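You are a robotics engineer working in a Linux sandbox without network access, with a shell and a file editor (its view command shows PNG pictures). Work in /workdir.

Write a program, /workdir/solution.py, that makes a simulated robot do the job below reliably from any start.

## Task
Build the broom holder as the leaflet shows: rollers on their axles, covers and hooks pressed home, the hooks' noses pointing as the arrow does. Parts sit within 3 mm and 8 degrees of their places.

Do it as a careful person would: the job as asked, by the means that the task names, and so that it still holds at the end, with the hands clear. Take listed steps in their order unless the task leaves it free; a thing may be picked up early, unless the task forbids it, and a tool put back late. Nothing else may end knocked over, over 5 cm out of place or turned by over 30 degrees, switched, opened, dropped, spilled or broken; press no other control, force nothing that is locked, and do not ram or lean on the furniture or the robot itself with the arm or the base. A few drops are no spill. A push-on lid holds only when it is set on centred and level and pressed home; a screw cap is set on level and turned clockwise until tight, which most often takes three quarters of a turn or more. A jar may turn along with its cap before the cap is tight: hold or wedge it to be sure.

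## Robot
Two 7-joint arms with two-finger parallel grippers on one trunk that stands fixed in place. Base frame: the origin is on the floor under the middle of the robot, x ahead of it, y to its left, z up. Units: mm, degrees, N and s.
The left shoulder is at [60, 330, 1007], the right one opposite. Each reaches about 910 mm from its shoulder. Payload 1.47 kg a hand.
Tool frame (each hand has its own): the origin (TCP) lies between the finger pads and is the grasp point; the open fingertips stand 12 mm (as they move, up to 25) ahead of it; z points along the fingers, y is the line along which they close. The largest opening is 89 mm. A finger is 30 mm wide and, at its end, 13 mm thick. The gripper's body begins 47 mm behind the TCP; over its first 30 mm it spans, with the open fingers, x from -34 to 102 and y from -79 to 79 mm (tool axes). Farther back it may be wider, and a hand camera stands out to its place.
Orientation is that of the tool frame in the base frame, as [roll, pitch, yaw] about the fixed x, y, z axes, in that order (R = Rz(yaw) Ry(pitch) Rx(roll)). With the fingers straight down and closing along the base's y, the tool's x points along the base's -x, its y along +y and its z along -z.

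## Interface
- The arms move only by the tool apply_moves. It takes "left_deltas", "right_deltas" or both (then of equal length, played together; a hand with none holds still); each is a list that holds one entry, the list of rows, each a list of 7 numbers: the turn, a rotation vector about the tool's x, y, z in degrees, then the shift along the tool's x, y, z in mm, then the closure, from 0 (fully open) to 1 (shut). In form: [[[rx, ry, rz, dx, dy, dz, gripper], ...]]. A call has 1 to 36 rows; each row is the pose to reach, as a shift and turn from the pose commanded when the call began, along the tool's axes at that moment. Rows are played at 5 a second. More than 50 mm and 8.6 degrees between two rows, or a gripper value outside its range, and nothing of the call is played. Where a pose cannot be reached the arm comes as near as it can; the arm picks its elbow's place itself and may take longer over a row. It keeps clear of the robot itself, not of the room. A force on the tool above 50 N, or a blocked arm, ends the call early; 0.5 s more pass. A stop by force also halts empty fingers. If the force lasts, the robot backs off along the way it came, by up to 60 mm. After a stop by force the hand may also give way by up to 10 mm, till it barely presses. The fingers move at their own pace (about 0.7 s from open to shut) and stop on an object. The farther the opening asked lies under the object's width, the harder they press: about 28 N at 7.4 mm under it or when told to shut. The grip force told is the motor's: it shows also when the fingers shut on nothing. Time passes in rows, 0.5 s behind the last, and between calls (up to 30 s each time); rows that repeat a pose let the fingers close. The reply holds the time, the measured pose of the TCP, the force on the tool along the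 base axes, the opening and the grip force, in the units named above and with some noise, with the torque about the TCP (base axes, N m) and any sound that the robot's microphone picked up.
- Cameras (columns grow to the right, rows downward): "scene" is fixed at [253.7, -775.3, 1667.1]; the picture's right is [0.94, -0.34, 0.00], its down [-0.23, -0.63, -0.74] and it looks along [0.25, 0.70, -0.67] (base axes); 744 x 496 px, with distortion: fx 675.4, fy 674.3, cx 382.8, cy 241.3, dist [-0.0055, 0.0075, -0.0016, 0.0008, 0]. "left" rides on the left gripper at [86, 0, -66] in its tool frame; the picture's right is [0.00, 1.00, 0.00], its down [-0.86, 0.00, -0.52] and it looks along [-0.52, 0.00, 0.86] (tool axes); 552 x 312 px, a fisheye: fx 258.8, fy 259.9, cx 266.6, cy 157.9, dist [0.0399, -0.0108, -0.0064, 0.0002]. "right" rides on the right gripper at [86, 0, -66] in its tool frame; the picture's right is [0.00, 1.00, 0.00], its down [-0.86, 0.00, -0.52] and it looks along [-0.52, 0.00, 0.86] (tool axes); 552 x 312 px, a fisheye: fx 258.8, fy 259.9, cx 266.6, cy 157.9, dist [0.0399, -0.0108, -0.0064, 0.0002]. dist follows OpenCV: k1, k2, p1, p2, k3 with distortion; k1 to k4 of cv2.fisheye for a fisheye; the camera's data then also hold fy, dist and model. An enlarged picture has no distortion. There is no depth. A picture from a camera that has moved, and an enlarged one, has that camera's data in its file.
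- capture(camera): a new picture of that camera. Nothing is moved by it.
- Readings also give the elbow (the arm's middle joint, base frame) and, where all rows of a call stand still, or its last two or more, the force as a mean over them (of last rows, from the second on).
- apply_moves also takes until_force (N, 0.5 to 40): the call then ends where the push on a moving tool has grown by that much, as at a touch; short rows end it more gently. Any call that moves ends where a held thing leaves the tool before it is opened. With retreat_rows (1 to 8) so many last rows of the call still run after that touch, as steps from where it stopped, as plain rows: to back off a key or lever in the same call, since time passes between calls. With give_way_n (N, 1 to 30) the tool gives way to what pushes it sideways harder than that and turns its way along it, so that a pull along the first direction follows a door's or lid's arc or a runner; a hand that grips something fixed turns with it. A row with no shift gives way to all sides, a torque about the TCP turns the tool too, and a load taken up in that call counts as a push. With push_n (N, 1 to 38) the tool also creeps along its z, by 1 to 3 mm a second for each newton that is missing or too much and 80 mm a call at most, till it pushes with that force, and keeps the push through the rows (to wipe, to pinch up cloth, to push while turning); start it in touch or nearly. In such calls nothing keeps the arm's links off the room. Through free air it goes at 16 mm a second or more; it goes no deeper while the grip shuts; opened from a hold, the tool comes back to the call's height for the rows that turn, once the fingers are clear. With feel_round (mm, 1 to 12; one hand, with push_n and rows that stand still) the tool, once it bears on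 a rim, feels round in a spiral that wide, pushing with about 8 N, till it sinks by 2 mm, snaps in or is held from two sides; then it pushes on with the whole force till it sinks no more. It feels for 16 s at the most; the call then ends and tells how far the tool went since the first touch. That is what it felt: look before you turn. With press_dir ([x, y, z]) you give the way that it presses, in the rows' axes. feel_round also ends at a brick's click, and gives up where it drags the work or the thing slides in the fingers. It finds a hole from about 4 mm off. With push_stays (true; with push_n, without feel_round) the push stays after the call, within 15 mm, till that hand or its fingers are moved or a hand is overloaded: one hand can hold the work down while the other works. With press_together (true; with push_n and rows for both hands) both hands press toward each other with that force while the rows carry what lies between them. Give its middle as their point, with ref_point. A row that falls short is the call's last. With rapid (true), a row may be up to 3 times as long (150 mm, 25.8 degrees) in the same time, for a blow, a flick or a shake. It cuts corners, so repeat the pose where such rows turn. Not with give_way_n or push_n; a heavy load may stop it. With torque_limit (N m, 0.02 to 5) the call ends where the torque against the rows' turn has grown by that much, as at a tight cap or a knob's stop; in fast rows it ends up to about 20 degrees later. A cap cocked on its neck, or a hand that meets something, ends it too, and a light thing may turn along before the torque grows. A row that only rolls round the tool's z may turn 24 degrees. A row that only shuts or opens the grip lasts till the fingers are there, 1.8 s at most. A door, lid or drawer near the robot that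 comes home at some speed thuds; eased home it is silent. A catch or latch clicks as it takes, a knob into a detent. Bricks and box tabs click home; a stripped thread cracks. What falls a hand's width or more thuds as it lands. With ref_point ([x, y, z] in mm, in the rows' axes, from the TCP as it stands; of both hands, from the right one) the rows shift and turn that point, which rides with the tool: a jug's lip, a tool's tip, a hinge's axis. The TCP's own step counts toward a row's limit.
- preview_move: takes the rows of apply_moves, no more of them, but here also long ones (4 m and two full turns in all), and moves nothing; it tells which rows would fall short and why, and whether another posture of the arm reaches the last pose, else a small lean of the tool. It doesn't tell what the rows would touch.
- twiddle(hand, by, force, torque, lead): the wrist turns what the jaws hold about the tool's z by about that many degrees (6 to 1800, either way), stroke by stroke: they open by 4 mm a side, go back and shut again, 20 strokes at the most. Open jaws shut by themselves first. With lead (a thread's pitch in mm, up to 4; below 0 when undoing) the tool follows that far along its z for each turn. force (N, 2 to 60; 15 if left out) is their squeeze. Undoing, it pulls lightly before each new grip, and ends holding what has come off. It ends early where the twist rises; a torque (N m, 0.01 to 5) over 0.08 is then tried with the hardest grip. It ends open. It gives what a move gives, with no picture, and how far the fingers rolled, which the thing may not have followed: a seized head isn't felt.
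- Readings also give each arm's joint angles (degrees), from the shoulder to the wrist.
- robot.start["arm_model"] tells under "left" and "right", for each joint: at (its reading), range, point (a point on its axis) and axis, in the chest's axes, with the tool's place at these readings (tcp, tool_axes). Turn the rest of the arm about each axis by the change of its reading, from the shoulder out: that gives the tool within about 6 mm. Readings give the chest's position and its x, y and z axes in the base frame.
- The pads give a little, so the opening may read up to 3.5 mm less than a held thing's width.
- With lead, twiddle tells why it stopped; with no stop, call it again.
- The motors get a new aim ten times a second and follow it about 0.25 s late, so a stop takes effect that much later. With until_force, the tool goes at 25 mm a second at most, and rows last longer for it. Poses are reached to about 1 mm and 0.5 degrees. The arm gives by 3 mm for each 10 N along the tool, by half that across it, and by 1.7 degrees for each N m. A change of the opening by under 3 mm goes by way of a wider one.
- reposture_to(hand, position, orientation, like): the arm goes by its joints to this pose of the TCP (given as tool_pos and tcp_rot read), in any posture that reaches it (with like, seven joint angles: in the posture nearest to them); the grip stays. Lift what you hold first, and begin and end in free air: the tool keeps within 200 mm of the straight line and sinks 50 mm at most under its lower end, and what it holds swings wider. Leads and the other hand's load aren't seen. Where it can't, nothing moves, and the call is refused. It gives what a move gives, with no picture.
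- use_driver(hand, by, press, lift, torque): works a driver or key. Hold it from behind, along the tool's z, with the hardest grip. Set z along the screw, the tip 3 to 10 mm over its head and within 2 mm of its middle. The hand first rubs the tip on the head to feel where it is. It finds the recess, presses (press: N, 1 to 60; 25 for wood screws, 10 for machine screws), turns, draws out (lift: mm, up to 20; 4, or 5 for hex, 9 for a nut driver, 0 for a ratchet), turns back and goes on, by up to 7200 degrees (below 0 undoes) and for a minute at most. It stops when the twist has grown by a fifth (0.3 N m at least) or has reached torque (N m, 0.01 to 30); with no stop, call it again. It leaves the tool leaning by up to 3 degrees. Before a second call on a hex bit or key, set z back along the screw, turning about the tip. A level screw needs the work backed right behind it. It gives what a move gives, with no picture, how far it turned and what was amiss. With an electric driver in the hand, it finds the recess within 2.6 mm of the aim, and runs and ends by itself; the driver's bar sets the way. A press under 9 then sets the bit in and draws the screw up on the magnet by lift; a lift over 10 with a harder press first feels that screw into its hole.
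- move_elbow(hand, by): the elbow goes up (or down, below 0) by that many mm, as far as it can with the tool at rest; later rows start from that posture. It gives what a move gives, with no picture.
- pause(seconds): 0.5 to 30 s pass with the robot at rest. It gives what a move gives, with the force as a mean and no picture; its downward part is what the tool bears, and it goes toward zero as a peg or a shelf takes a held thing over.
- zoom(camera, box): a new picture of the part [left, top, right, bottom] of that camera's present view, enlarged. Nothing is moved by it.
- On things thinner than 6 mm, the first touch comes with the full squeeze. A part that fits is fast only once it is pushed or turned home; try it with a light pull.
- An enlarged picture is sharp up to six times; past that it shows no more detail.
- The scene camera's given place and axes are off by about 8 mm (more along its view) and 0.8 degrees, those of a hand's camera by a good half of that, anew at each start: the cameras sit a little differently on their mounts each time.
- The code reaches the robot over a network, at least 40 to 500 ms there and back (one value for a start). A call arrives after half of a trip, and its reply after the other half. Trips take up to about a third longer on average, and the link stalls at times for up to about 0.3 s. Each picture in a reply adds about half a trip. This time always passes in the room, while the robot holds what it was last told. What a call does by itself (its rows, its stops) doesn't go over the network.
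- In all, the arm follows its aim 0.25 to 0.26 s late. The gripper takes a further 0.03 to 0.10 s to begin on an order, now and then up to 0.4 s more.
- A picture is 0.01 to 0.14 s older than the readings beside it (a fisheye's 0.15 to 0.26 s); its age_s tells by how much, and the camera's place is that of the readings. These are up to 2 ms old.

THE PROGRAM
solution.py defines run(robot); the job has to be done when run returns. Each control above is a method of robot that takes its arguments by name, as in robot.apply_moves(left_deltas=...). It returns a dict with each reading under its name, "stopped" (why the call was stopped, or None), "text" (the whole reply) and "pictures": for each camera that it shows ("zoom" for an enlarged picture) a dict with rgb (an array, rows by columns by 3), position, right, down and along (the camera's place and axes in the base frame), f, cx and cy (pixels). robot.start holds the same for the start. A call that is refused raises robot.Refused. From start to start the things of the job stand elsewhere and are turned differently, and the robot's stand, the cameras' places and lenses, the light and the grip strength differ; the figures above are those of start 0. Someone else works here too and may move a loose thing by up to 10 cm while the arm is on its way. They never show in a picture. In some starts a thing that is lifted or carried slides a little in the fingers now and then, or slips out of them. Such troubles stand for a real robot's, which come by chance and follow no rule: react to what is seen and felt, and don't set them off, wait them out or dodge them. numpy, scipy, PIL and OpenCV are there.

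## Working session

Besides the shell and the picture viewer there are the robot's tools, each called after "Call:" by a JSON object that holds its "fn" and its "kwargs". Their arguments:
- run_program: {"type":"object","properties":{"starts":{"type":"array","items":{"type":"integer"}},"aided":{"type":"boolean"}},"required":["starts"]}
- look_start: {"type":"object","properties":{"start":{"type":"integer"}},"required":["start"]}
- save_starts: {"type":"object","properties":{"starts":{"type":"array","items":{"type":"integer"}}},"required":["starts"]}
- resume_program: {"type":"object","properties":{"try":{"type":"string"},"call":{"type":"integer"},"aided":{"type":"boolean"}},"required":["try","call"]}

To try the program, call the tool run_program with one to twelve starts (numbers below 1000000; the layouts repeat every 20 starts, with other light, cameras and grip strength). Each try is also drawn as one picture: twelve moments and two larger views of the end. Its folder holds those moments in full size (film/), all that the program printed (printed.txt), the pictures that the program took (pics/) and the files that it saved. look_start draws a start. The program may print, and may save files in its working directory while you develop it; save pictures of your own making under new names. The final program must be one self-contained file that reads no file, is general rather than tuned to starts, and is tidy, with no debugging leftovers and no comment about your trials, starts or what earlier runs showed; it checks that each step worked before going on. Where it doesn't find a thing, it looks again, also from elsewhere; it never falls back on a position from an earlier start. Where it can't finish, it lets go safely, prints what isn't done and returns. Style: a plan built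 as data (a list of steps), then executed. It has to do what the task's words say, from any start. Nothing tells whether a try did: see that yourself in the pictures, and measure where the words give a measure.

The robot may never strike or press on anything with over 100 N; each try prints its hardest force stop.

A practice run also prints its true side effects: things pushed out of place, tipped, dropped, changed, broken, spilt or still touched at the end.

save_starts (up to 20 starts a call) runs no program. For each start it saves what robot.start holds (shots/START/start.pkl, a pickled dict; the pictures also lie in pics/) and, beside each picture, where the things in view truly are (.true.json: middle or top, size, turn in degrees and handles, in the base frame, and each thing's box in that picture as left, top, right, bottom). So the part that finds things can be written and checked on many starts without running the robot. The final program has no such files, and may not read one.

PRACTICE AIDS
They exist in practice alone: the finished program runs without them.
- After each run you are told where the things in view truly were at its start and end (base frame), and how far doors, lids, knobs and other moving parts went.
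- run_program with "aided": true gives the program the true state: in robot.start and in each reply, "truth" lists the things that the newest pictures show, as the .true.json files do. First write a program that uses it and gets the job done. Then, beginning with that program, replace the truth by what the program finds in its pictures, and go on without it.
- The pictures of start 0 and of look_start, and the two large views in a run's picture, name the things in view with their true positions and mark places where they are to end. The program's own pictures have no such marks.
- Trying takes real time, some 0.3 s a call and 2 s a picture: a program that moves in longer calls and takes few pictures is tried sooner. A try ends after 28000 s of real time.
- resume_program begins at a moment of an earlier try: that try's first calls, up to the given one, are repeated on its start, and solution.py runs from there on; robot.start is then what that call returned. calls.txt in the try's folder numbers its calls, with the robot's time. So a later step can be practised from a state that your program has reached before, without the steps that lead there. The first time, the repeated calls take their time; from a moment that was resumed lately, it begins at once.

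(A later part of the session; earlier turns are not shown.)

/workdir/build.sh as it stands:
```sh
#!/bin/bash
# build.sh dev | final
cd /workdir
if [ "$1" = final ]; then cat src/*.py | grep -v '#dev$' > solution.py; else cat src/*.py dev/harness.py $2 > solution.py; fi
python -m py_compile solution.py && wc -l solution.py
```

```bash
cd /workdir; cat src/60_job.py
```

```text
# ---------------------------------------------------------------- the job

Step = namedtuple("Step", "what kind seat")
PLAN = [Step("the left roller on its axle", ROLLERS, (8, 53.5, 8)),
        Step("the right roller on its axle", ROLLERS, (8, -78.5, 8)),
        Step("the left cover pressed home", COVERS, (8, 33, 32)),
        Step("the right cover pressed home", COVERS, (8, -99, 32)),
        Step("the left hook pressed home", HOOKS, (-26, 124, 10)),
        Step("the middle hook pressed home", HOOKS, (-26, 0, 10)),
        Step("the right hook pressed home", HOOKS, (-26, -124, 10))]

# Yaw (to the arm's own side), lean, distance and sideways offset of the views that calibrate a camera.
RAIL_VIEWS = [(-30, 10, 280, 30), (-90, 25, 240, 0), (-20, 35, 220, -30), (20, 15, 260, 60),
              (30, 55, 240, 30), (105, -22, 240, 50), (-90, 55, 230, 0), (-140, -22, 240, -20)]
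DETOURS = [(0, 0), (50, 0), (0, 70), (90, 50), (40, 150), (110, 130), (110, 220)]    # back along the tool, and aside
LOOKOUTS = [(640, 0, 760), (560, -120, 760), (700, 150, 760), (600, 60, 800)]    # where to look for the rail
ATTEMPTS = 10
Failures = namedtuple("Failures", "spots tools")    # where picks have been tried, and how


def middle_of(fit):
    return apply(fit.pose, fit.shape.middle)


def around(point, reach):
    """The region above the table round a point of the rail's frame."""
    return np.clip([point - [reach, reach, 99], point + [reach, reach, 99]], *SEARCHED)


class Job:
    def __init__(self, robot):
        readings = dict(robot.start, lenses=robot.start["pictures"])
        self.arms = left, right = [Arm(robot, readings, name) for name in ("left", "right")]
        left.other, right.other = right, left
        self.bench, self.chance = None, np.random.default_rng(0)

    # ------------------------------------------------------------ moving

    def free_way(self, arm, start, target, opening=None):
        """Poses that lead a hand above the things on the table and round the other arm, if there are any."""
        boxes = np.concatenate([hand_boxes(*sorted((arm.opening, arm.opening if opening is None else opening))),
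                                arm.boxes[-1:]])
        points, best = box_skin(boxes, 16), (0.5, None)
        for back, aside in DETOURS:
            way = arm.way(*[moved(T @ shift(z=-back), aside * arm.side * Y) for T in (start, target)], 12)
            if self.bench:
                heights = way[:, 2, 3] + np.maximum(18 - self.bench.room(self.bench.wide, way, points), 0)
                heights = maximum_filter1d(heights, 5) if np.any(heights > way[:, 2, 3]) else heights
                way[:, 2, 3] = np.minimum(np.maximum.accumulate(heights), np.maximum.accumulate(heights[::-1])[::-1])
            ease = arm.ease(np.concatenate([np.linspace(start, way[0], 6), way[1::2], np.linspace(way[-1], target, 6)]),
                            boxes)
            if ease > best[0]:
                best = (ease, [way[0], *way[3:-1:3], way[-1]])
            if ease > 0.9:
                break
        note("way", arm.name, best[0], back, aside) if back else None  #dev
        return best[1]

    def travel(self, arm, target, opening=None):
        """Takes a hand to a pose, if need be by way of its parking place."""
        way = self.free_way(arm, arm.tool, target, opening)
        if not way:
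            legs = [self.free_way(arm, *ends, opening) for ends in ((arm.tool, arm.parking), (arm.parking, target))]
            if not all(legs):
                raise Setback(f"there is no free way for the {arm.name} hand")
            way = [*legs[0], arm.parking, *legs[1]]
        way = [T for T in way if min(arm.miss(T), np.abs(T - target).max() * 99) > 2]
        stopped = arm.play(way + [target], opening)
        self.check_load(arm)
        if stopped or arm.miss(target) > 8:
            note("travel fell short", arm.name, arm.miss(target), stopped)  #dev
            raise Setback(f"the {arm.name} hand does not get through")
        arm.raise_elbow()

    def park(self, arm):
        """Takes a hand to its side of the robot, and unwinds joints that have wandered."""
        if arm.parked:
            return
        for mover in (arm, arm.other) * 3:
            if self.free_way(arm, arm.tool, arm.parking) or mover.parked:
                break
            mover.back_off()
        try:
            self.travel(arm, arm.parking, None if arm.load else FULL_OPENING)
        except Setback:
            if not arm.other.parked:
                raise
            arm.play([moved(arm.tool, Z * max((arm.parking - arm.tool)[2, 3], 0))])
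            if (arm.parking - arm.tool)[2, 3] > 40:
                raise
            arm.reposture(arm.parking)
        if np.abs(arm.read("joint angles"))[[0, 2, 4]].max() > 75:
            with contextlib.suppress(Setback):
                arm.reposture(arm.parking)

    @staticmethod
    def check_load(arm):
        if arm.load and arm.opening < 3:
            arm.load = None
            raise Setback("the part is not in the fingers")

    # ------------------------------------------------------------ looking

    def overview(self, arm, centre, offsets):
        """Wide pictures of the table from above its near edge."""
        self.park(arm.other)
        views = []
        for y in offsets:
            self.travel(arm, arm.aimed(centre + [0, y * arm.side, 0], 420, 0, 42, 15), FULL_OPENING)
            views.append(arm.look())
        return views

    def calibrate(self, arm, guess):
        """Finds the rail's marks from several sides, and with them the camera's place on the hand."""
        self.park(arm.other)
        views, sightings, rail = [], [], guess
        for yaw, lean, distance, aside in RAIL_VIEWS:
            point = guess[:3, 3] + [0, aside * arm.side, 16]
            changes = grid((0, -20, 20), (0, -10, 10, 22))
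            tools = np.array([arm.aimed(point, distance, (yaw + a) * arm.side, lean + b) for a, b in changes])
            cost = arm.effort(tools, 66) + np.linalg.norm(changes * [1, 2], axis=1) / 15
            if not np.isfinite(cost.min()):
                continue
            self.travel(arm, tools[cost.argmin()], FULL_OPENING)
            views.append(arm.look(guess[:3, 3] + 16 * Z, 140))
            if len(views) == 1:
                guess = rail = max((guess, guess @ turn(Z, 180)),
                                   key=lambda T: sum(s.score for s in sight_marks(views[0], T, 18)))
            sightings += sight_marks(views[-1], rail, 18 if len(views) == 1 else 10 if len(views) < 4 else 6)
            if len(sightings) >= 4:
                rail, arm.mount = fit_rail(sightings, guess)
        sightings = [s for view in views for s in sight_marks(view, rail, 2)]
        if len(sightings) < 20:
            arm.mount = CAMERA_MOUNT
            raise Setback("its marks are not seen")
        rail, arm.mount = fit_rail(sightings, guess)
        return rail, sightings

    def measure_rail(self, centre):
        match, guess = rough_rail(self.overview(self.arms[1], centre, (140, 0)), centre[2])
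        note("rough", match, step_of(guess))  #dev
        if match < 0.5:
            raise Setback("it is not seen")
        self.bench = Bench(guess)
        (first, second), sightings = zip(*[self.calibrate(arm, guess) for arm in self.arms[::-1]])
        if np.linalg.norm(step_of(inv(first) @ second)) > 8:
            raise Setback("the two cameras disagree")
        rail = first @ nudge(step_of(inv(first) @ second) / 2)
        for arm, seen in zip(self.arms[::-1], sightings):
            arm.mount = fit_rail(seen, rail, (0.1, 0.1, 0.1, 0.03, 0.03, 0.1))[1]
            note("mount", arm.name, step_of(inv(CAMERA_MOUNT) @ arm.mount), len(seen))  #dev
        self.bench = Bench(rail)
        note("rail", step_of(rail), step_of(inv(first) @ second))  #dev

    def find_rail(self):
        """Finds the rail, looking from other places if need be; tells whether it is found."""
        for centre in np.array(LOOKOUTS, float):
            try:
                self.clear_hands()
                self.measure_rail(centre)
                return True
            except Setback as setback:
                print("finding the rail:", setback)
        return False

    def survey(self):
        """Finds where loose parts lie; no two surveys look from quite the same places."""
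        centre = apply(self.bench.rail, [-40, 0, 0]) + np.r_[self.chance.uniform(-20, 20, 2), 0]
        views = [view for arm in sorted(self.arms, key=lambda arm: arm.parked)
                 for view in self.overview(arm, centre, (70, 230, 390))]
        self.bench.note_loose(views, SEARCHED, 3)
        note("survey", [(c, [(*p.round()[:2], int(a)) for p, a in self.bench.spots(c)]) for c in LEVELS])  #dev

    def views_of(self, arm, points, count, radius, earlier=()):
        """Pictures of the points from directions that differ from each other and from the earlier views."""
        middle, other = points.mean(0), arm.other
        tools = np.array([arm.aimed(middle, distance, arm.bearing(middle) + yaw, lean, up, aside)
                          for distance, yaw, lean, (up, aside) in itertools.product(
                              (200, 260, 330), range(-120, 121, 30), (-20, 0, 20, 40, 55),
                              ((5, 0), (14, -30), (14, 30), (20, 0)))])
        cost, boxes = arm.effort(tools), hand_boxes(FULL_OPENING, FULL_OPENING)
        tools, cost = tools[np.isfinite(cost)], cost[np.isfinite(cost)]
        usable = (self.bench.room(self.bench.wide, tools, box_skin(boxes, 16)) > 18) & (arm.gap(tools, boxes) > 32)
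        tools, cost = tools[usable], cost[usable]
        if not len(tools):
            return []
        eyes = (tools @ arm.mount)[:, :3, 3]
        local, screen = apply(inv(other.tool), points), hand_boxes(other.opening, other.opening)
        hidden = [np.mean(boxes_hide(screen, apply(inv(other.tool), eye), local) | self.bench.hides(eye, points))
                  for eye in eyes]
        cost = cost / 2 + 6 * np.array(hidden) + np.linalg.norm(eyes - middle, axis=1) / 120
        cost += self.chance.uniform(0, 0.2, len(cost))
        views = []
        for _ in range(count + 8):
            if len(views) == count or not np.isfinite(cost).any():
                break
            spread = np.min([np.full(len(eyes), 60.0)] + [angle(eyes - middle, view.pose[:3, 3] - middle)
                                                          for view in (*earlier, *views)], 0)
            turning = np.degrees(Rotation.from_matrix(inv(arm.tool)[:3, :3] @ tools[:, :3, :3]).magnitude())
            best = np.argmin(cost - spread / 12 + turning / 120)
            cost[best] = np.inf
            if other.parked or self.free_way(arm, tools[best], arm.parking, FULL_OPENING):
                with contextlib.suppress(Setback):
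                    self.travel(arm, tools[best], FULL_OPENING)
                    views.append(arm.look(middle, radius))
        return views

    def nearest(self, point, preference):
        """The arm that is best placed to look at a point, with the other one out of its way."""
        arm = min(self.arms, key=lambda a: np.linalg.norm(a.shoulder - point) + preference * a.parked)
        self.park(arm.other)
        return arm

    def identify(self, shape, views, point):
        """The best fit of a part that lies near a point."""
        bench = self.bench
        masks = [soft_mask(view, shape.colour, point) for view in views]
        ground = point[2] - bench.height_over(bench.kit, apply(inv(bench.rail), point))
        starts = guesses(shape, views, masks, point, ground, 20 if shape is HOOK else 10)
        if shape.round:
            starts += [moved(T, apply(starts[0], shape.middle) - apply(T, shape.middle))
                       for T in (np.eye(4), *resting(shape, [turn(Y, 90)], (0, 45, 90, 135)))]
        elif shape is COVER:
            starts += [T @ shift(z=5) @ turn(Y, 180) @ shift(z=-5) for T in starts]

        def merit(fit):
            sunk = -bench.height_over(bench.floor, apply(inv(bench.rail) @ fit.pose, shape.vertices)).min()
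            return fit.support - np.clip((sunk - 3) / 15, 0, 0.4) - 0.12 * (shape is COVER and fit.pose[2, 2] < 0)

        return max((refine(shape, T, views, bench) for T in starts), key=merit)

    def examine(self, shape, spot):
        """Looks closely at a spot of the rail's frame; gives the part that lies there, if any."""
        bench, point = self.bench, apply(self.bench.rail, spot)
        arm, views, fit = self.nearest(point, 60), [], None
        for count in (3, 2):
            views += self.views_of(arm, point + 12 * np.vstack([X, Y, -X, -Y]), count, 65, views)
            bench.note_loose(views, around(spot, 55), 2)
            near = [p for p, _ in bench.spots(shape.colour) if np.linalg.norm((p - spot)[:2]) < 45]
            if not near:
                return None
            point = apply(bench.rail, min(near, key=lambda p: np.linalg.norm(p - spot)))
            fit = self.identify(shape, views, point)
            note("examine", shape.name, point, show(fit), truth(fit))  #dev
            keep("examine", views, fit)  #dev
            if fit.support > 0.72:
                break
        if fit.support < 0.58:
            return None
        bench.check_post(fit)
        bench.note_loose(views, around(apply(inv(bench.rail), middle_of(fit)), 45), 2, [fit])
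        return fit

    def measure_load(self, arm):
        """Finds how the part sits in the fingers, with both hands' cameras."""
        shape, place = arm.load.shape, arm.tool @ arm.load.pose
        views = [arm.look(apply(place, shape.middle), 45)]
        views += self.views_of(arm.other, apply(place, shape.skin[::40]), 2, 60, views)
        self.check_load(arm)
        frame = pose(arm.tool[:3, :3], apply(place, shape.middle))
        fit = refine(shape, place, views, self.bench, (6, 2, 6, 5, 15, 5), frame, FAR_REACHES)
        note("load", len(views), show(fit), "change", step_of(inv(frame) @ fit.pose @ inv(place) @ frame), truth(fit))  #dev
        keep("load", views, fit)  #dev
        if fit.support < 0.5:
            raise Setback("the part is not seen well in the fingers")
        arm.load = fit._replace(pose=inv(arm.tool) @ fit.pose)

    # ------------------------------------------------------------ handling

    def take(self, arm, fit, grasp, way):
        """Comes in along a direction, makes sure that the part is still there, and grips it."""
        self.travel(arm, moved(fit.pose @ grasp.tool, -42 * way), grasp.width + grasp.spare)
        view = arm.look(middle_of(fit), 45)
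        again = refine(fit.shape, fit.pose, [view], self.bench, (0.4, 0.4, 0.4, 0.4, 0.4, 0.4), reaches=(3, 2, 1.2))
        note("take", show(again), "moved", apart(fit.shape, fit.pose, again.pose))  #dev
        keep("take", [view], again)  #dev
        if again.support < 0.4:
            raise Setback("the part is no longer where it was")
        tool = again.pose @ grasp.tool
        arm.settle(moved(tool, -26 * way))
        if not arm.play([tool], pace=5, until_force=6) and arm.miss(tool) > 1.2:
            arm.play([tool], until_force=6)
        if arm.miss(tool) > 3.5:
            arm.play([moved(tool, -42 * way)], pace=15)
            raise Setback("the fingers meet something")
        least = max(grasp.width - grasp.leeway - 2, 5)
        arm.grip(least - 2)    # no farther yet, so that a part that slides out is not flung away
        note("gripped", arm.opening, grasp.width)  #dev
        if not least < arm.opening < grasp.width + grasp.leeway:
            arm.grip(min(grasp.width + SPARE + 6, FULL_OPENING))
            arm.play([moved(tool, -42 * way)], pace=15)
            raise Setback("the fingers do not close on the part as they should")
        arm.grip(0)
        note("shut", arm.opening)  #dev
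        arm.load = again._replace(pose=inv(arm.tool) @ again.pose)
        arm.load.pose[1, 3] = inv(grasp.tool)[1, 3]

    def release(self, arm, way):
        """Opens the fingers a little and draws them off the part."""
        arm.grip(arm.opening + SPARE)
        arm.load = None
        arm.play([moved(arm.tool, -40 * way)], pace=15)

    def hand_over(self, giver, meeting, grasp):
        self.travel(giver, meeting @ inv(giver.load.pose))
        self.measure_load(giver)
        fit = giver.load._replace(pose=giver.tool @ giver.load.pose)
        self.take(giver.other, fit, grasp, (fit.pose @ grasp.tool)[:3, 2])
        self.release(giver, giver.tool[:3, 2])
        self.check_load(giver.other)
        self.park(giver)

    def lay_down(self, arm, tool):
        """Lowers the hand to a pose at which the part meets the board, and lets go."""
        self.travel(arm, moved(tool, 35 * Z))
        arm.play([moved(tool, -8 * Z)], pace=3, until_force=3)
        left = arm.load._replace(pose=arm.tool @ arm.load.pose)
        self.release(arm, way_in(arm.tool))
        self.bench.note_part(left)

    def set_aside(self, arm):
        """Puts what the hand holds on a free place of the board, leaning as it is or upright."""
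        width, tools, spare = round(arm.opening), [], []
        points = np.vstack([apply(arm.load.pose, arm.load.shape.vertices), *hand_skin(width, SPARE)])
        for attitude in (pose(arm.tool[:3, :3]), leaning(0, 0)):
            part = apply(attitude @ arm.load.pose, arm.load.shape.vertices)
            lowest = min(part[:, 2].min(), apply(attitude, points[len(part):])[:, 2].min() - 1.5)
            for place, yaw in itertools.product(self.bench.free_places(), range(0, 360, 20)):
                tools.append(place @ turn(Z, yaw) @ shift(*-part.mean(0)[:2], -lowest) @ attitude)
                spare.append(part[:, 2].min() - lowest + (attitude[2, 2] == -1))
        tools = np.array(tools)
        cost = np.minimum(arm.effort(tools), 50) + np.minimum(risk(self.bench, shift(z=3) @ tools, width), 20) + spare
        cost += self.chance.uniform(0, 0.5, len(cost))
        self.lay_down(arm, tools[cost.argmin()])

    def put_in(self, arm, kind, seat, end):
        """Lines the part up over its seat, lowers it to end, presses it home and lets go."""
        up = seat[:3, 2]
        entry = moved(end, up * (kind.entry - (end - seat)[:3, 3] @ up))

        def entered():
            self.check_load(arm)
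            return arm.snaps or kind.has_entered(seat, arm.tool @ arm.load.pose)

        for _ in range(3):
            self.travel(arm, moved(entry, 12 * up) @ inv(arm.load.pose))
            self.measure_load(arm)
            self.park(arm.other)
            grip = inv(arm.load.pose)
            grip = shift(*DEV.get('miss', (0, 0))) @ grip  #dev
            arm.settle(moved(entry, 3 * up) @ grip, 1.0)
            arm.play([moved(end, -2 * up) @ grip], pace=2.5, until_force=6)
            note("put_in", (arm.tool @ arm.load.pose - seat)[:3, 3])  #dev
            if DEV.get('letgo') and kind.press: return self.release(arm, way_in(arm.tool))  #dev
            if not (arm.snaps if kind.press else entered()):
                arm.feel_in(-up, 22 if kind.press else 10)
                note("felt", arm.snaps, (arm.tool @ arm.load.pose - seat)[:3, 3])  #dev
                if not arm.snaps:
                    with contextlib.suppress(Setback):
                        self.measure_load(arm)
                    self.park(arm.other)
            if entered():
                return self.release(arm, way_in(arm.tool))
            arm.play([moved(arm.tool, 15 * up)], pace=5)
        raise Setback("the part does not go in")

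    def press_home(self, kind, place, force):
        """Presses on the part with a corner of the shut fingers."""
        point = apply(place, kind.press)
        tools = np.array([moved(T, point - apply(T, [-13.5, 0, fingertips(0)])) for T in
                          [leaning(yaw, lean) for yaw in range(-90, 91, 30) for lean in (12, 25, 38)]])
        if kind is HOOKS:
            tools = tools[tools[:, :3, 0] @ place[:3, 0] > 0.7]
        cost = np.array([arm.effort(tools) + arm.parked for arm in self.arms])
        a, i = np.unravel_index((cost + risk(self.bench, tools, 0, 0)).argmin(), cost.shape)
        arm, tool = self.arms[a], tools[i]
        self.park(arm.other)
        self.travel(arm, moved(tool, 25 * Z), 0)
        arm.settle(moved(tool, 8 * Z))
        arm.play([moved(tool, -6 * Z)], pace=2, until_force=3)
        inward = unit((arm.shoulder - point) * [1, 1, 0])    # the arm gives outward under a load
        arm.play([moved(arm.tool, 14 * inward - 32 * Z)], pace=1.5, until_force=force)
        note("pressed", arm.snaps, (arm.tool - tool)[:3, 3], arm.read("force"))  #dev
        arm.play([moved(arm.tool, 30 * Z)], pace=8)

    def check_seat(self, kind, seat):
        """The part as it is seen on its seat."""
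        point = apply(seat, kind.shape.middle)
        views = self.views_of(self.nearest(point, 100), apply(seat, kind.shape.skin[::40]), 3, 60)
        fit = refine(kind.shape, moved(seat, Z), views, self.bench, (3, 3, 8, 10, 10, 10), reaches=FAR_REACHES)
        note("seat", show(fit), step_of(inv(seat) @ fit.pose), truth(fit))  #dev
        keep("seat", views, fit)  #dev
        return fit

    # ------------------------------------------------------------ one step of the plan

    def find_part(self, kind, seat, failures):
        """A loose part of a kind and the route for it; places and grasps that have failed come last."""
        bench, goal = self.bench, apply(inv(self.bench.rail), seat[:3, 3])

        def rank(entry):
            spot, breadth = entry
            failed = sum(np.linalg.norm((place - spot)[:2]) < 30 for place in failures.spots)
            in_the_way = np.linalg.norm((goal - spot)[:2]) < 40
            return 900 * (breadth < kind.breadth) + 500 * failed - 1200 * in_the_way - spot[1] * np.sign(goal[1] + 1)

        for spot, _ in sorted(bench.spots(kind.shape.colour), key=rank)[:3]:
            fit = self.examine(kind.shape, spot)
            route = fit and Planner(bench, self.arms, kind, failures.tools).best(fit.pose, seat)
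            note("route", tell(route))  #dev
            failures.spots.append(spot)
            if route:
                return fit, route
            if fit:
                bench.note_part(fit)
        raise Setback(f"no {kind.shape.name} is found that can be picked")

    def bring(self, kind, seat, failures):
        """Takes a loose part to its seat, if need be by way of a rest on the board."""
        for _ in range(5):
            fit, route = self.find_part(kind, seat, failures)
            arm, grasp = route.first
            failures.tools.append(route.pick @ grasp.tool)
            self.park(arm.other)
            self.take(arm, fit._replace(pose=route.pick), grasp, way_in(route.pick @ grasp.tool))
            arm.play([moved(arm.tool, 30 * Z)], pace=15)
            self.check_load(arm)
            if route.meeting is not None:
                self.hand_over(arm, route.meeting, route.last.grasp)
                arm = arm.other
            if route.seated:
                return self.put_in(arm, kind, seat, route.end)
            if route.end is None:
                self.set_aside(arm)
            else:
                self.lay_down(arm, route.end @ inv(arm.load.pose))
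        raise Setback("the part does not come to lie well")

    def clear_hands(self):
        """Sets down what the hands hold and takes them out of the way."""
        for arm in sorted(self.arms, key=lambda arm: bool(arm.load)):
            if not arm.parked:
                arm.back_off()
            if arm.load and arm.opening > 3:
                self.set_aside(arm)
            arm.load = None
            self.park(arm)

    def secure(self, kind, seat):
        """Tells whether the part is home on its seat, after pressing it there if need be."""
        for presses in range(3):
            fit, snapped = self.check_seat(kind, seat), any(arm.snaps for arm in self.arms)
            if fit.support < 0.5 or not kind.has_entered(seat, fit.pose):
                return snapped
            proud = (middle_of(fit) - apply(seat, kind.shape.middle)) @ seat[:3, 2]
            if proud < 3.2 and (snapped or not kind.press or (presses == 2 and proud < 2)):
                return True
            if not kind.press:
                return False
            if presses < 2:
                self.press_home(kind, fit.pose, 28 + 8 * presses)
        if not snapped:
            raise Setback("the part is stuck short of home")
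        return True

    def attempt(self, kind, seat, failures, first):
        if not first:
            self.clear_hands()
            if self.secure(kind, seat):
                return
        if not (first and any(breadth >= kind.breadth for _, breadth in self.bench.spots(kind.shape.colour))):
            self.survey()
        self.bring(kind, seat, failures)
        if not self.secure(kind, seat):
            raise Setback("the part does not sit as it should")

    def carry_out(self, step):
        """Does one step of the plan and tells whether it is seen to be done."""
        note("=====", step.what)  #dev
        seat, failures = self.bench.rail @ shift(*step.seat), Failures([], [])
        for arm in self.arms:
            arm.snaps = 0
        for attempt in range(ATTEMPTS):
            try:
                self.attempt(step.kind, seat, failures, first=not attempt)
            except Setback as setback:
                note("SETBACK", setback)  #dev
                print(f"{step.what}: {setback}")
            else:
                self.bench.note_mounted(Fit(step.kind.shape, seat, 1.0))
                return True
        return False


def run(robot):
    job, steps = Job(robot), list(PLAN)
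    if job.find_rail():
        while steps and job.carry_out(steps[0]):
            steps.pop(0)
    for _ in range(3):
        with contextlib.suppress(Setback):
            job.clear_hands()
    for step in steps:
        print("not done:", step.what)
```

```bash
cd /workdir; cat dev/sum.sh dev/lg.sh dev/endcheck.py dev/harness.py; ./build.sh dev
```

```text
#!/bin/bash
# sum.sh batch : one line per step
for d in /workdir/runs/$1_start*; do echo "== $(basename $d) $(grep '^# rail' $d/log.txt | cut -c7-70)"
awk '/^# =====/{if(l)print l; l=$4" "$5":"} /^# route/{l=l" ["$3" "$4" "($5=="HAND"?"H "$6:$5)"]"} /^# SETBACK/{$1="";l=l" !!"$0} /^# pressed/{l=l" P"$3} /^# felt/{l=l" f"$3} /^# travel fell/{l=l" SHORT"} /left the tool/{l=l" DROP"} /passed its limit/{l=l" FORCE"} /repos /{l=l" repos"} /^# way/{if($4<0.9)l=l" way"$4} /^# seat/{l=l" s"$4"/t"$NF} END{print l}' $d/log.txt; done
#!/bin/bash
# lg.sh run from-pattern [lines]
grep -v "^# kept\|^# register" runs/$1/log.txt | sed -n "/$2/,\$p" | head -${3:-70} | sed -E "s/^([0-9]+) [0-9]+s apply/\1/; s/ q \[[^]]*\]//; s/\{'until_force': ([0-9]+)\}/uf\1/; s/, / /g" | cut -c1-${4:-200}
"""usage: paste the 'truly, at the end' lines on stdin; fits the rail's pose to the parts and prints what is left"""
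import sys, re, numpy as np, itertools
NOM = {'orange roller': [(8, 53.5, 781), (8, -78.5, 781)], 'green roller cover': [(8, 44.5, 794.3), (8, -87.5, 794.3)], 'green hook': [(-18.7, 124, 796.3), (-18.7, 0, 796.3), (-18.7, -124, 796.3)]}
for line in sys.stdin:
    if not line.strip(): continue
    got, nom, yaw = [], [], []
    for name, seats in NOM.items():
        rows = sorted([tuple(map(float, m)) for m in re.findall(name + r' middle \[(\S+), (\S+), (\S+)\], turned (\S+) ', line)], key=lambda r: -r[1])
        assert len(rows) == len(seats), (name, line[:20])
        got += [r[:3] for r in rows]; nom += seats; yaw += [r[3] + 90 for r in rows if 'orange' not in name]
    got, nom = np.array(got), np.array(nom)
    A = np.vstack([np.c_[np.ones(7), np.zeros(7), -nom[:, 1]], np.c_[np.zeros(7), np.ones(7), nom[:, 0]]]); b = (got - nom)[:, :2].T.ravel()
    w = np.tile([1, 1, 1, 1, .3, .3, .3], 2); x = np.linalg.lstsq(A * w[:, None], b * w, rcond=None)[0]
    r = np.c_[(b - A @ x).reshape(2, 7).T, (got - nom)[:, 2]]
    print(line[:4], 'rail', x[:2].round(1), round(np.degrees(x[2]), 1), 'worst mm', np.linalg.norm(r, axis=1).max().round(1), 'worst dz', np.abs(r[:, 2]).max().round(1), 'worst turn', np.abs(yaw).max())


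import pickle, time, traceback
np.set_printoptions(suppress=True, precision=1, linewidth=250, legacy='1.25')
DEV = {}
_log = open('log.txt', 'w'); _state = {'n': 0, 'truth': [], 'k': 0, 't0': time.time()}
def note(*a): print('#', *[round(x, 2) if isinstance(x, float) else x for x in a], file=_log, flush=True)
def show(f): return f"sup {f.support:.2f} miss 0 at {middle_of(f)} tilt {angle(f.pose[:3,2],Z):.0f}"
def truth(f):
    T = [t for t in _state['truth'] if t['name'].split()[-1] == f.shape.name]
    if not T: return ''
    t = min(T, key=lambda t: np.linalg.norm(middle_of(f) - t['centre']))
    return f"| err {middle_of(f) - t['centre']} true tilt {t['tilt']}"
def tell(r):
    if not r: return None
    def g(h): return h.arm.name[0] + ':' + str(next((i for k in (ROLLERS, COVERS, HOOKS) for i, x in enumerate(k.grasps) if x is h.grasp), 'w%d' % h.grasp.width))
    return f"{r.cost:.1f} {g(r.first)} {'HAND ' + g(r.last) if r.meeting is not None else ''} {'seat' if r.seated else 'FETCH' if r.end is None else 'REST'} lean {angle((r.pick @ r.first.grasp.tool)[:3, 2], -Z):.0f}" + (f"/{angle((r.end @ r.last.grasp.tool)[:3, 2], -Z):.0f} z {r.end[2, 3]:.0f}" if r.end is not None else '')
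def keep(name, views, fit):
    _state['k'] += 1; ims = []
    for v in views:
        c3 = middle_of(fit); c = v.project(c3); k = 150 / (45 * v.scale(c3))
        M = np.array([[k, 0, 150 - k * c[0]], [0, k, 150 - k * c[1]]]); im = cv2.warpAffine(np.ascontiguousarray(v.rgb[..., ::-1]), M, (300, 300))
        P, _ = outline(fit.shape.pieces, lambda p: v.project(apply(fit.pose, p)), 1.5 * v.scale(c3)); P = apply(fit.pose, P)
        for q, h in zip(v.project(P) @ M[:, :2].T + M[:, 2], v.hides(P) | _state['job'].bench.hides(v.pose[:3, 3], P)):
            cv2.circle(im, tuple(int(a) for a in np.round(q * 8)), 6, (255, 255, 0) if h else (255, 0, 255), -1, cv2.LINE_AA, 3)
        ims.append(im)
    cv2.imwrite(f"k{_state['k']:03d}_{name}.jpg", np.hstack(ims))
    b = _state['job'].bench
    pickle.dump(dict(name=name, shape=fit.shape.name, pose=fit.pose, rail=b.rail, loose=b.loose, mounted=[(m.shape.name, m.pose) for m in b.mounted], truth=_state['truth'],
                     views=[dict(call=v.call, f=v.f, centre=v.centre, hands=v.hands, mount=v.arm.mount) for v in views]), open(f"k{_state['k']:03d}_{name}.pkl", 'wb'))
    note('kept', _state['k'])
_View_init = View.__init__
def _vi(s, *a): _View_init(s, *a); s.call = _state['n']
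View.__init__ = _vi
_Job_init = Job.__init__
def _ji(s, *a): _Job_init(s, *a); _state['job'] = s
Job.__init__ = _ji
class _Spy:
    def __init__(s, r): s._r = r; s.start = r.start; s.Refused = r.Refused
    def __getattr__(s, name):
        def call(**kw):
            r = getattr(s._r, name)(**kw); _state['n'] += 1
            if r.get('truth') and name in ('zoom', 'capture'): _state['truth'] = r['truth']
            h = 'left' if 'left_deltas' in kw else 'right' if 'right_deltas' in kw else kw.get('hand')
            if h and name != 'zoom':
                rows = kw.get(h + '_deltas', [[]])[0]
                extra = [l for l in r['text'].split('\n') if l and not l.startswith(('left_', 'right_', 'chest', 'clock', 'left joints', 'right joints'))]
                print(_state['n'], f"{time.time()-_state['t0']:.0f}s", name[:5], h[0], len(rows), {k: v for k, v in kw.items() if 'deltas' not in k} or '', 'p', r[h + '_tool_pos'], 'F', r[h + '_force'], 'w', r[h + '_grip_width'], 'q', [round(a) for a in r[h + '_joint angles']], *[e[:170] for e in extra], file=_log, flush=True)
            return r
        return call
_run = run
def run(robot):
    try: _run(_Spy(robot))
    except Exception:
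        note(traceback.format_exc()); print('FAILED', traceback.format_exc()[-300:])
1715 solution.py
```

Call:
{"fn": "run_program", "kwargs": {"starts": [309,315,409,415,509,515,301,512], "aided": true}}

```text
start 309: the program ran to its end; ended at 1025 s after 439 calls; force stops 0; side effects: none; picture: runs/024_start309/film.png
truly, at the start (base frame, mm): orange roller middle [636.0, 247.0, 773.0], turned -109.0 degrees; orange roller middle [639.0, 356.0, 766.0], turned -61.0 degrees; green roller cover middle [634.0, 91.0, 768.0], turned 172.0 degrees; green roller cover middle [583.0, -52.0, 764.0], turned -82.0 degrees; green hook middle [657.0, -100.0, 769.0], turned -177.0 degrees; green hook middle [779.0, -417.0, 761.0], turned -19.0 degrees; green hook middle [665.0, -402.0, 768.0], turned 23.0 degrees
truly, at the end (base frame, mm): orange roller middle [748.0, -108.0, 781.0], turned -82.0 degrees; orange roller middle [747.0, 24.0, 781.0], turned 146.0 degrees; green roller cover middle [747.0, 15.0, 795.0], turned -90.0 degrees; green roller cover middle [748.0, -117.0, 794.0], turned -89.0 degrees; green hook middle [720.0, 94.0, 797.0], turned -89.0 degrees; green hook middle [722.0, -154.0, 796.0], turned -91.0 degrees; green hook middle [721.0, -30.0, 796.0], turned -88.0 degrees
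the right roller on its axle: the right hand does not get through

start 315: the program ran to its end; ended at 1178 s after 513 calls; force stops 0; side effects: none; picture: runs/024_start315/film.png
truly, at the start (base frame, mm): orange roller middle [663.0, -40.0, 773.0], turned -166.0 degrees; orange roller middle [635.0, 257.0, 773.0], turned 46.0 degrees; green roller cover middle [592.0, 325.0, 766.0], turned -95.0 degrees; green roller cover middle [609.0, 24.0, 768.0], turned -167.0 degrees; green hook middle [778.0, -347.0, 768.0], turned -87.0 degrees; green hook middle [672.0, -244.0, 769.0], turned -49.0 degrees; green hook middle [662.0, -327.0, 769.0], turned -11.0 degrees
truly, at the end (base frame, mm): orange roller middle [749.0, -107.0, 781.0], turned -31.0 degrees; orange roller middle [749.0, 25.0, 781.0], turned -75.0 degrees; green roller cover middle [749.0, 15.0, 794.0], turned -90.0 degrees; green roller cover middle [749.0, -117.0, 794.0], turned -90.0 degrees; green hook middle [723.0, -153.0, 796.0], turned -90.0 degrees; green hook middle [722.0, -29.0, 796.0], turned -88.0 degrees; green hook middle [722.0, 95.0, 797.0], turned -89.0 degrees
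the right roller on its axle: the part is not in the fingers
the right roller on its axle: the part is not in the fingers
the left hook pressed home: the part is not in the fingers

start 409: the program ran to its end; ended at 1010 s after 440 calls; force stops 0; side effects: none; picture: runs/024_start409/film.png
truly, at the start (base frame, mm): orange roller middle [636.0, 247.0, 773.0], turned -109.0 degrees; orange roller middle [639.0, 356.0, 766.0], turned -61.0 degrees; green roller cover middle [634.0, 91.0, 768.0], turned 172.0 degrees; green roller cover middle [583.0, -52.0, 764.0], turned -82.0 degrees; green hook middle [657.0, -100.0, 769.0], turned -177.0 degrees; green hook middle [779.0, -417.0, 761.0], turned -19.0 degrees; green hook middle [665.0, -402.0, 768.0], turned 23.0 degrees; holder kit board middle [695.0, -30.0, 763.0], turned -90.0 degrees; holder rail middle [740.0, -30.0, 778.0], turned -90.0 degrees
truly, at the end (base frame, mm): orange roller middle [749.0, -108.0, 781.0], turned -59.0 degrees; orange roller middle [748.0, 24.0, 781.0], turned 151.0 degrees; green roller cover middle [748.0, 15.0, 794.0], turned -90.0 degrees; green roller cover middle [749.0, -117.0, 794.0], turned -89.0 degrees; green hook middle [720.0, 94.0, 796.0], turned -91.0 degrees; green hook middle [722.0, -154.0, 797.0], turned -92.0 degrees; green hook middle [722.0, -30.0, 797.0], turned -89.0 degrees
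the middle hook pressed home: the part is not seen well in the fingers

start 415: the program ran to its end; ended at 964 s after 438 calls; force stops 0; side effects: none; picture: runs/024_start415/film.png
truly, at the start (base frame, mm): orange roller middle [663.0, -40.0, 773.0], turned -166.0 degrees; orange roller middle [635.0, 257.0, 773.0], turned 46.0 degrees; green roller cover middle [592.0, 325.0, 766.0], turned -95.0 degrees; green roller cover middle [609.0, 24.0, 768.0], turned -167.0 degrees; green hook middle [778.0, -347.0, 768.0], turned -87.0 degrees; green hook middle [672.0, -244.0, 769.0], turned -49.0 degrees; green hook middle [662.0, -327.0, 769.0], turned -11.0 degrees
truly, at the end (base frame, mm): orange roller middle [749.0, -108.0, 781.0], turned -42.0 degrees; orange roller middle [749.0, 25.0, 781.0], turned -80.0 degrees; green roller cover middle [749.0, 15.0, 794.0], turned -90.0 degrees; green roller cover middle [749.0, -117.0, 795.0], turned -89.0 degrees; green hook middle [722.0, -154.0, 796.0], turned -90.0 degrees; green hook middle [722.0, 95.0, 796.0], turned -89.0 degrees; green hook middle [722.0, -29.0, 797.0], turned -90.0 degrees
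the middle hook pressed home: the part is no longer where it was

start 509: the program ran to its end; ended at 917 s after 390 calls; force stops 0; side effects: none; picture: runs/024_start509/film.png
truly, at the start (base frame, mm): orange roller middle [636.0, 247.0, 773.0], turned -109.0 degrees; orange roller middle [639.0, 356.0, 766.0], turned -61.0 degrees; green roller cover middle [634.0, 91.0, 768.0], turned 172.0 degrees; green roller cover middle [583.0, -52.0, 764.0], turned -82.0 degrees; green hook middle [657.0, -100.0, 769.0], turned -177.0 degrees; green hook middle [779.0, -417.0, 761.0], turned -19.0 degrees; green hook middle [665.0, -402.0, 768.0], turned 23.0 degrees
truly, at the end (base frame, mm): orange roller middle [749.0, -108.0, 781.0], turned -88.0 degrees; orange roller middle [748.0, 24.0, 781.0], turned 147.0 degrees; green roller cover middle [748.0, 15.0, 794.0], turned -90.0 degrees; green roller cover middle [749.0, -117.0, 794.0], turned -90.0 degrees; green hook middle [721.0, 94.0, 796.0], turned -92.0 degrees; green hook middle [722.0, -153.0, 797.0], turned -91.0 degrees; green hook middle [720.0, -30.0, 797.0], turned -89.0 degrees

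start 515: the program ran to its end; ended at 1091 s after 486 calls; force stops 0; side effects: none; picture: runs/024_start515/film.png
truly, at the start (base frame, mm): orange roller middle [663.0, -40.0, 773.0], turned -166.0 degrees; orange roller middle [635.0, 257.0, 773.0], turned 46.0 degrees; green roller cover middle [592.0, 325.0, 766.0], turned -95.0 degrees; green roller cover middle [609.0, 24.0, 768.0], turned -167.0 degrees; green hook middle [778.0, -347.0, 768.0], turned -87.0 degrees; green hook middle [672.0, -244.0, 769.0], turned -49.0 degrees; green hook middle [662.0, -327.0, 769.0], turned -11.0 degrees; holder kit board middle [695.0, -30.0, 763.0], turned -90.0 degrees; holder rail middle [740.0, -30.0, 778.0], turned -90.0 degrees
truly, at the end (base frame, mm): orange roller middle [749.0, -108.0, 781.0], turned -46.0 degrees; orange roller middle [749.0, 24.0, 781.0], turned 45.0 degrees; green roller cover middle [749.0, 14.0, 794.0], turned -90.0 degrees; green roller cover middle [749.0, -118.0, 794.0], turned -91.0 degrees; green hook middle [722.0, -155.0, 797.0], turned -94.0 degrees; green hook middle [722.0, 93.0, 796.0], turned -92.0 degrees; green hook middle [722.0, -30.0, 796.0], turned -89.0 degrees
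the left hook pressed home: the part is not in the fingers
the right hook pressed home: the part is not in the fingers

start 301: the program ran to its end; ended at 914 s after 397 calls; force stops 0; side effects: none; picture: runs/024_start301/film.png
truly, at the start (base frame, mm): orange roller middle [738.0, 372.0, 773.0], turned -179.0 degrees; orange roller middle [722.0, 286.0, 773.0], turned -119.0 degrees; green roller cover middle [533.0, 287.0, 763.0], turned -68.0 degrees; green roller cover middle [558.0, 417.0, 756.0], turned 146.0 degrees; green hook middle [558.0, -197.0, 769.0], turned 34.0 degrees; green hook middle [614.0, -31.0, 769.0], turned 88.0 degrees; green hook middle [719.0, -315.0, 769.0], turned -123.0 degrees; holder kit board middle [645.0, 20.0, 763.0], turned -90.0 degrees; holder rail middle [690.0, 20.0, 778.0], turned -90.0 degrees
truly, at the end (base frame, mm): orange roller middle [697.0, 74.0, 781.0], turned 55.0 degrees; orange roller middle [699.0, -58.0, 781.0], turned 84.0 degrees; green roller cover middle [698.0, 65.0, 794.0], turned -90.0 degrees; green roller cover middle [699.0, -67.0, 794.0], turned -90.0 degrees; green hook middle [671.0, 21.0, 796.0], turned -87.0 degrees; green hook middle [670.0, 145.0, 797.0], turned -90.0 degrees; green hook middle [674.0, -104.0, 796.0], turned -88.0 degrees; bell foot middle [782.0, 471.0, 781.0], turned -91.0 degrees

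start 512: the program ran to its end; ended at 892 s after 368 calls; force stops 0; side effects: none; picture: runs/024_start512/film.png
truly, at the start (base frame, mm): orange roller middle [634.0, 243.0, 773.0], turned 87.0 degrees; orange roller middle [630.0, 347.0, 773.0], turned 171.0 degrees; green roller cover middle [745.0, 453.0, 761.0], turned 46.0 degrees; green roller cover middle [779.0, 189.0, 761.0], turned 35.0 degrees; green hook middle [579.0, -245.0, 769.0], turned -157.0 degrees; green hook middle [633.0, -309.0, 774.0], turned -29.0 degrees; green hook middle [618.0, 10.0, 771.0], turned 11.0 degrees; holder kit board middle [645.0, 70.0, 763.0], turned -90.0 degrees
truly, at the end (base frame, mm): orange roller middle [699.0, -7.0, 781.0], turned 146.0 degrees; orange roller middle [698.0, 125.0, 781.0], turned 14.0 degrees; green roller cover middle [699.0, 115.0, 794.0], turned -90.0 degrees; green roller cover middle [699.0, -17.0, 794.0], turned -90.0 degrees; green hook middle [672.0, 71.0, 796.0], turned -90.0 degrees; green hook middle [672.0, -54.0, 796.0], turned -91.0 degrees; green hook middle [671.0, 195.0, 796.0], turned -90.0 degrees
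```

```bash
cd /workdir; dev/sum.sh 024; cp -r src src_024
```

```text
== 024_start301  [689.6  19.7 762.7   0.    0.    0. ] [-0.1  0.1  0.6 -0.1 -0. 
left roller: [3.7 l:9 seat] s0.94/t0
right roller: [9.3 l:18 seat] s0.87/t0
left cover: [8.1 l:23 REST] [23.7 l:w48 FETCH] [2.7 l:35 seat] f1 s0.88/t1
right cover: [None  ] [3.0 r:3 seat] f1 s0.95/t1
left hook: [7.9 l:93 H r:24] f1 s0.78/t3
middle hook: [6.8 r:68 H l:5] f1 s0.89/t0
right hook: [8.2 r:83 H l:5] f1 s0.84/t3 repos
== 024_start309  [739.6 -30.4 762.6   0.    0.    0. ] [ 0.1 -0.   0.1  0.   0. 
left roller: [4.7 l:10 seat] s0.96/t0
right roller: [6.6 r:3 seat] SHORT !! SETBACK the right hand does not get through s0.04/t0 [4.5 r:2 seat] s0.91/t0
left cover: [6.6 l:136 seat] f1 s0.94/t4
right cover: [None  ] [21.7 l:w48 FETCH] [6.7 r:135 seat] f1 s0.92/t3
left hook: [9.3 l:94 H r:24] f1 s0.91/t1
middle hook: [7.6 r:72 H l:5] f1 s0.85/t1
right hook: [23.0 r:w16 FETCH] [11.6 r:110 REST] [5.5 r:30 seat] f1 s0.84/t1
== 024_start315  [739.7 -30.5 762.3   0.    0.    0.1] [ 0.2  0.1 -0.4 -0.  -0. 
left roller: [5.5 l:10 seat] s0.97/t0
right roller: [4.2 r:2 seat] DROP !! SETBACK the part is not in the fingers s0.04/t0 [4.2 r:2 seat] DROP !! SETBACK the part is not in the fingers s0.00/t90 [11.8 l:27 seat] s0.90/t0
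left cover: [21.7 l:w56 FETCH] [8.0 l:135 seat] f1 s0.89/t2
right cover: [3.1 r:2 seat] f1 s0.91/t1
left hook: [22.4 r:w46 FETCH] [9.8 r:79 H l:23] !! SETBACK the part is not in the fingers DROP s0.00/t92 [9.3 r:79 H l:23] f1 s0.89/t5
middle hook: [6.9 r:68 H l:5] f1 s0.82/t1
right hook: [21.6 r:w14 FETCH] [6.2 l:109 H r:15] f1 s0.84/t1
== 024_start409  [739.8 -30.4 762.4  -0.    0.    0.2] [ 0.2  0.3 -0.9 -0.1 -0.1
left roller: [4.7 l:10 seat] s0.80/t0
right roller: [6.9 r:11 seat] s0.96/t0
left cover: [6.9 l:136 seat] f1 s0.76/t1
right cover: [None  ] [21.6 l:w48 FETCH] [6.6 r:135 seat] f1 s0.92/t3
left hook: [9.0 l:94 H r:24] f1 s0.70/t0
middle hook: [7.2 r:71 H l:5] !! SETBACK the part is not seen well in the fingers repos s0.07/t0 [6.8 r:68 H l:5] f1 s0.74/t5
right hook: [22.9 r:w16 FETCH] [5.8 r:30 seat] f1 s0.82/t1
== 024_start415  [739.9 -30.4 762.2  -0.    0.    0.2] [ 0.3  0.1 -0.  -0.1  0. 
left roller: [5.4 l:10 seat] s0.95/t0
right roller: [3.9 r:2 seat] s0.79/t0
left cover: [21.7 l:w56 FETCH] [8.1 l:135 seat] f1 s0.91/t1
right cover: [3.9 r:3 seat] f1 s0.80/t2
left hook: [21.9 r:w14 FETCH] [9.5 r:79 H l:23] f1 s0.82/t0
middle hook: [6.7 r:68 H l:5] !! SETBACK the part is no longer where it was s0.00/t0 [6.7 r:68 H l:5] f1 s0.76/t1
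right hook: repos [21.6 r:w14 FETCH] [11.5 r:122 REST] [5.5 r:30 seat] f1 s0.83/t1
== 024_start509  [739.7 -30.4 762.7   0.    0.    0.1] [ 0.2  0.1 -0.5 -0.  -0. 
left roller: [4.7 l:10 seat] s0.96/t0
right roller: [6.8 r:3 seat] s0.89/t0
left cover: [6.6 l:136 seat] f1 s0.95/t1
right cover: [None  ] [21.6 l:w48 FETCH] [6.8 r:135 seat] f1 s0.91/t1
left hook: [9.4 l:94 H r:24] f1 s0.94/t0
middle hook: [7.2 r:71 H l:5] f1 s0.87/t4
right hook: [22.9 r:w16 FETCH] [11.6 r:110 REST] [5.5 r:30 seat] f1 s0.82/t1
== 024_start512  [689.8  69.6 762.2   0.    0.    0.2] [ 0.3 -0.2 -0.2 -0.1 -0. 
left roller: [6.5 l:11 seat] s0.93/t0
right roller: [4.0 r:2 seat] s0.90/t0
left cover: [25.8 l:w48 FETCH] [2.2 l:0 seat] f1 s0.92/t1
right cover: [22.3 l:w56 FETCH] [2.3 r:40 seat] f1 s0.93/t2
left hook: [8.9 l:93 H r:24] f1 s0.85/t1
middle hook: [7.2 r:83 H l:14] repos f1 s0.82/t0
right hook: [0.3 r:15 seat] f1 s0.84/t0
== 024_start515  [739.8 -30.5 762.2   0.    0.    0. ] [-0.   0.   0.1  0.1 -0. 
left roller: [5.5 l:10 seat] s0.94/t0
right roller: [4.4 r:2 seat] s0.95/t0
left cover: [21.9 l:w44 FETCH] [12.5 l:1 REST] [6.6 l:136 seat] f1 s0.90/t0
right cover: [3.1 r:2 seat] f1 s0.90/t0
left hook: [22.3 r:w46 FETCH] [10.3 r:79 H l:23] DROP !! SETBACK the part is not in the fingers s0.00/t92 [6.0 l:83 H r:17] f1 s0.95/t0
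middle hook: [6.7 r:68 H l:5] f1 s0.80/t1
right hook: [21.9 r:w14 FETCH] [11.5 r:122 REST] DROP !! SETBACK the part is not in the fingers s0.05/t68 [5.4 r:30 seat] f1 s0.83/t1
```

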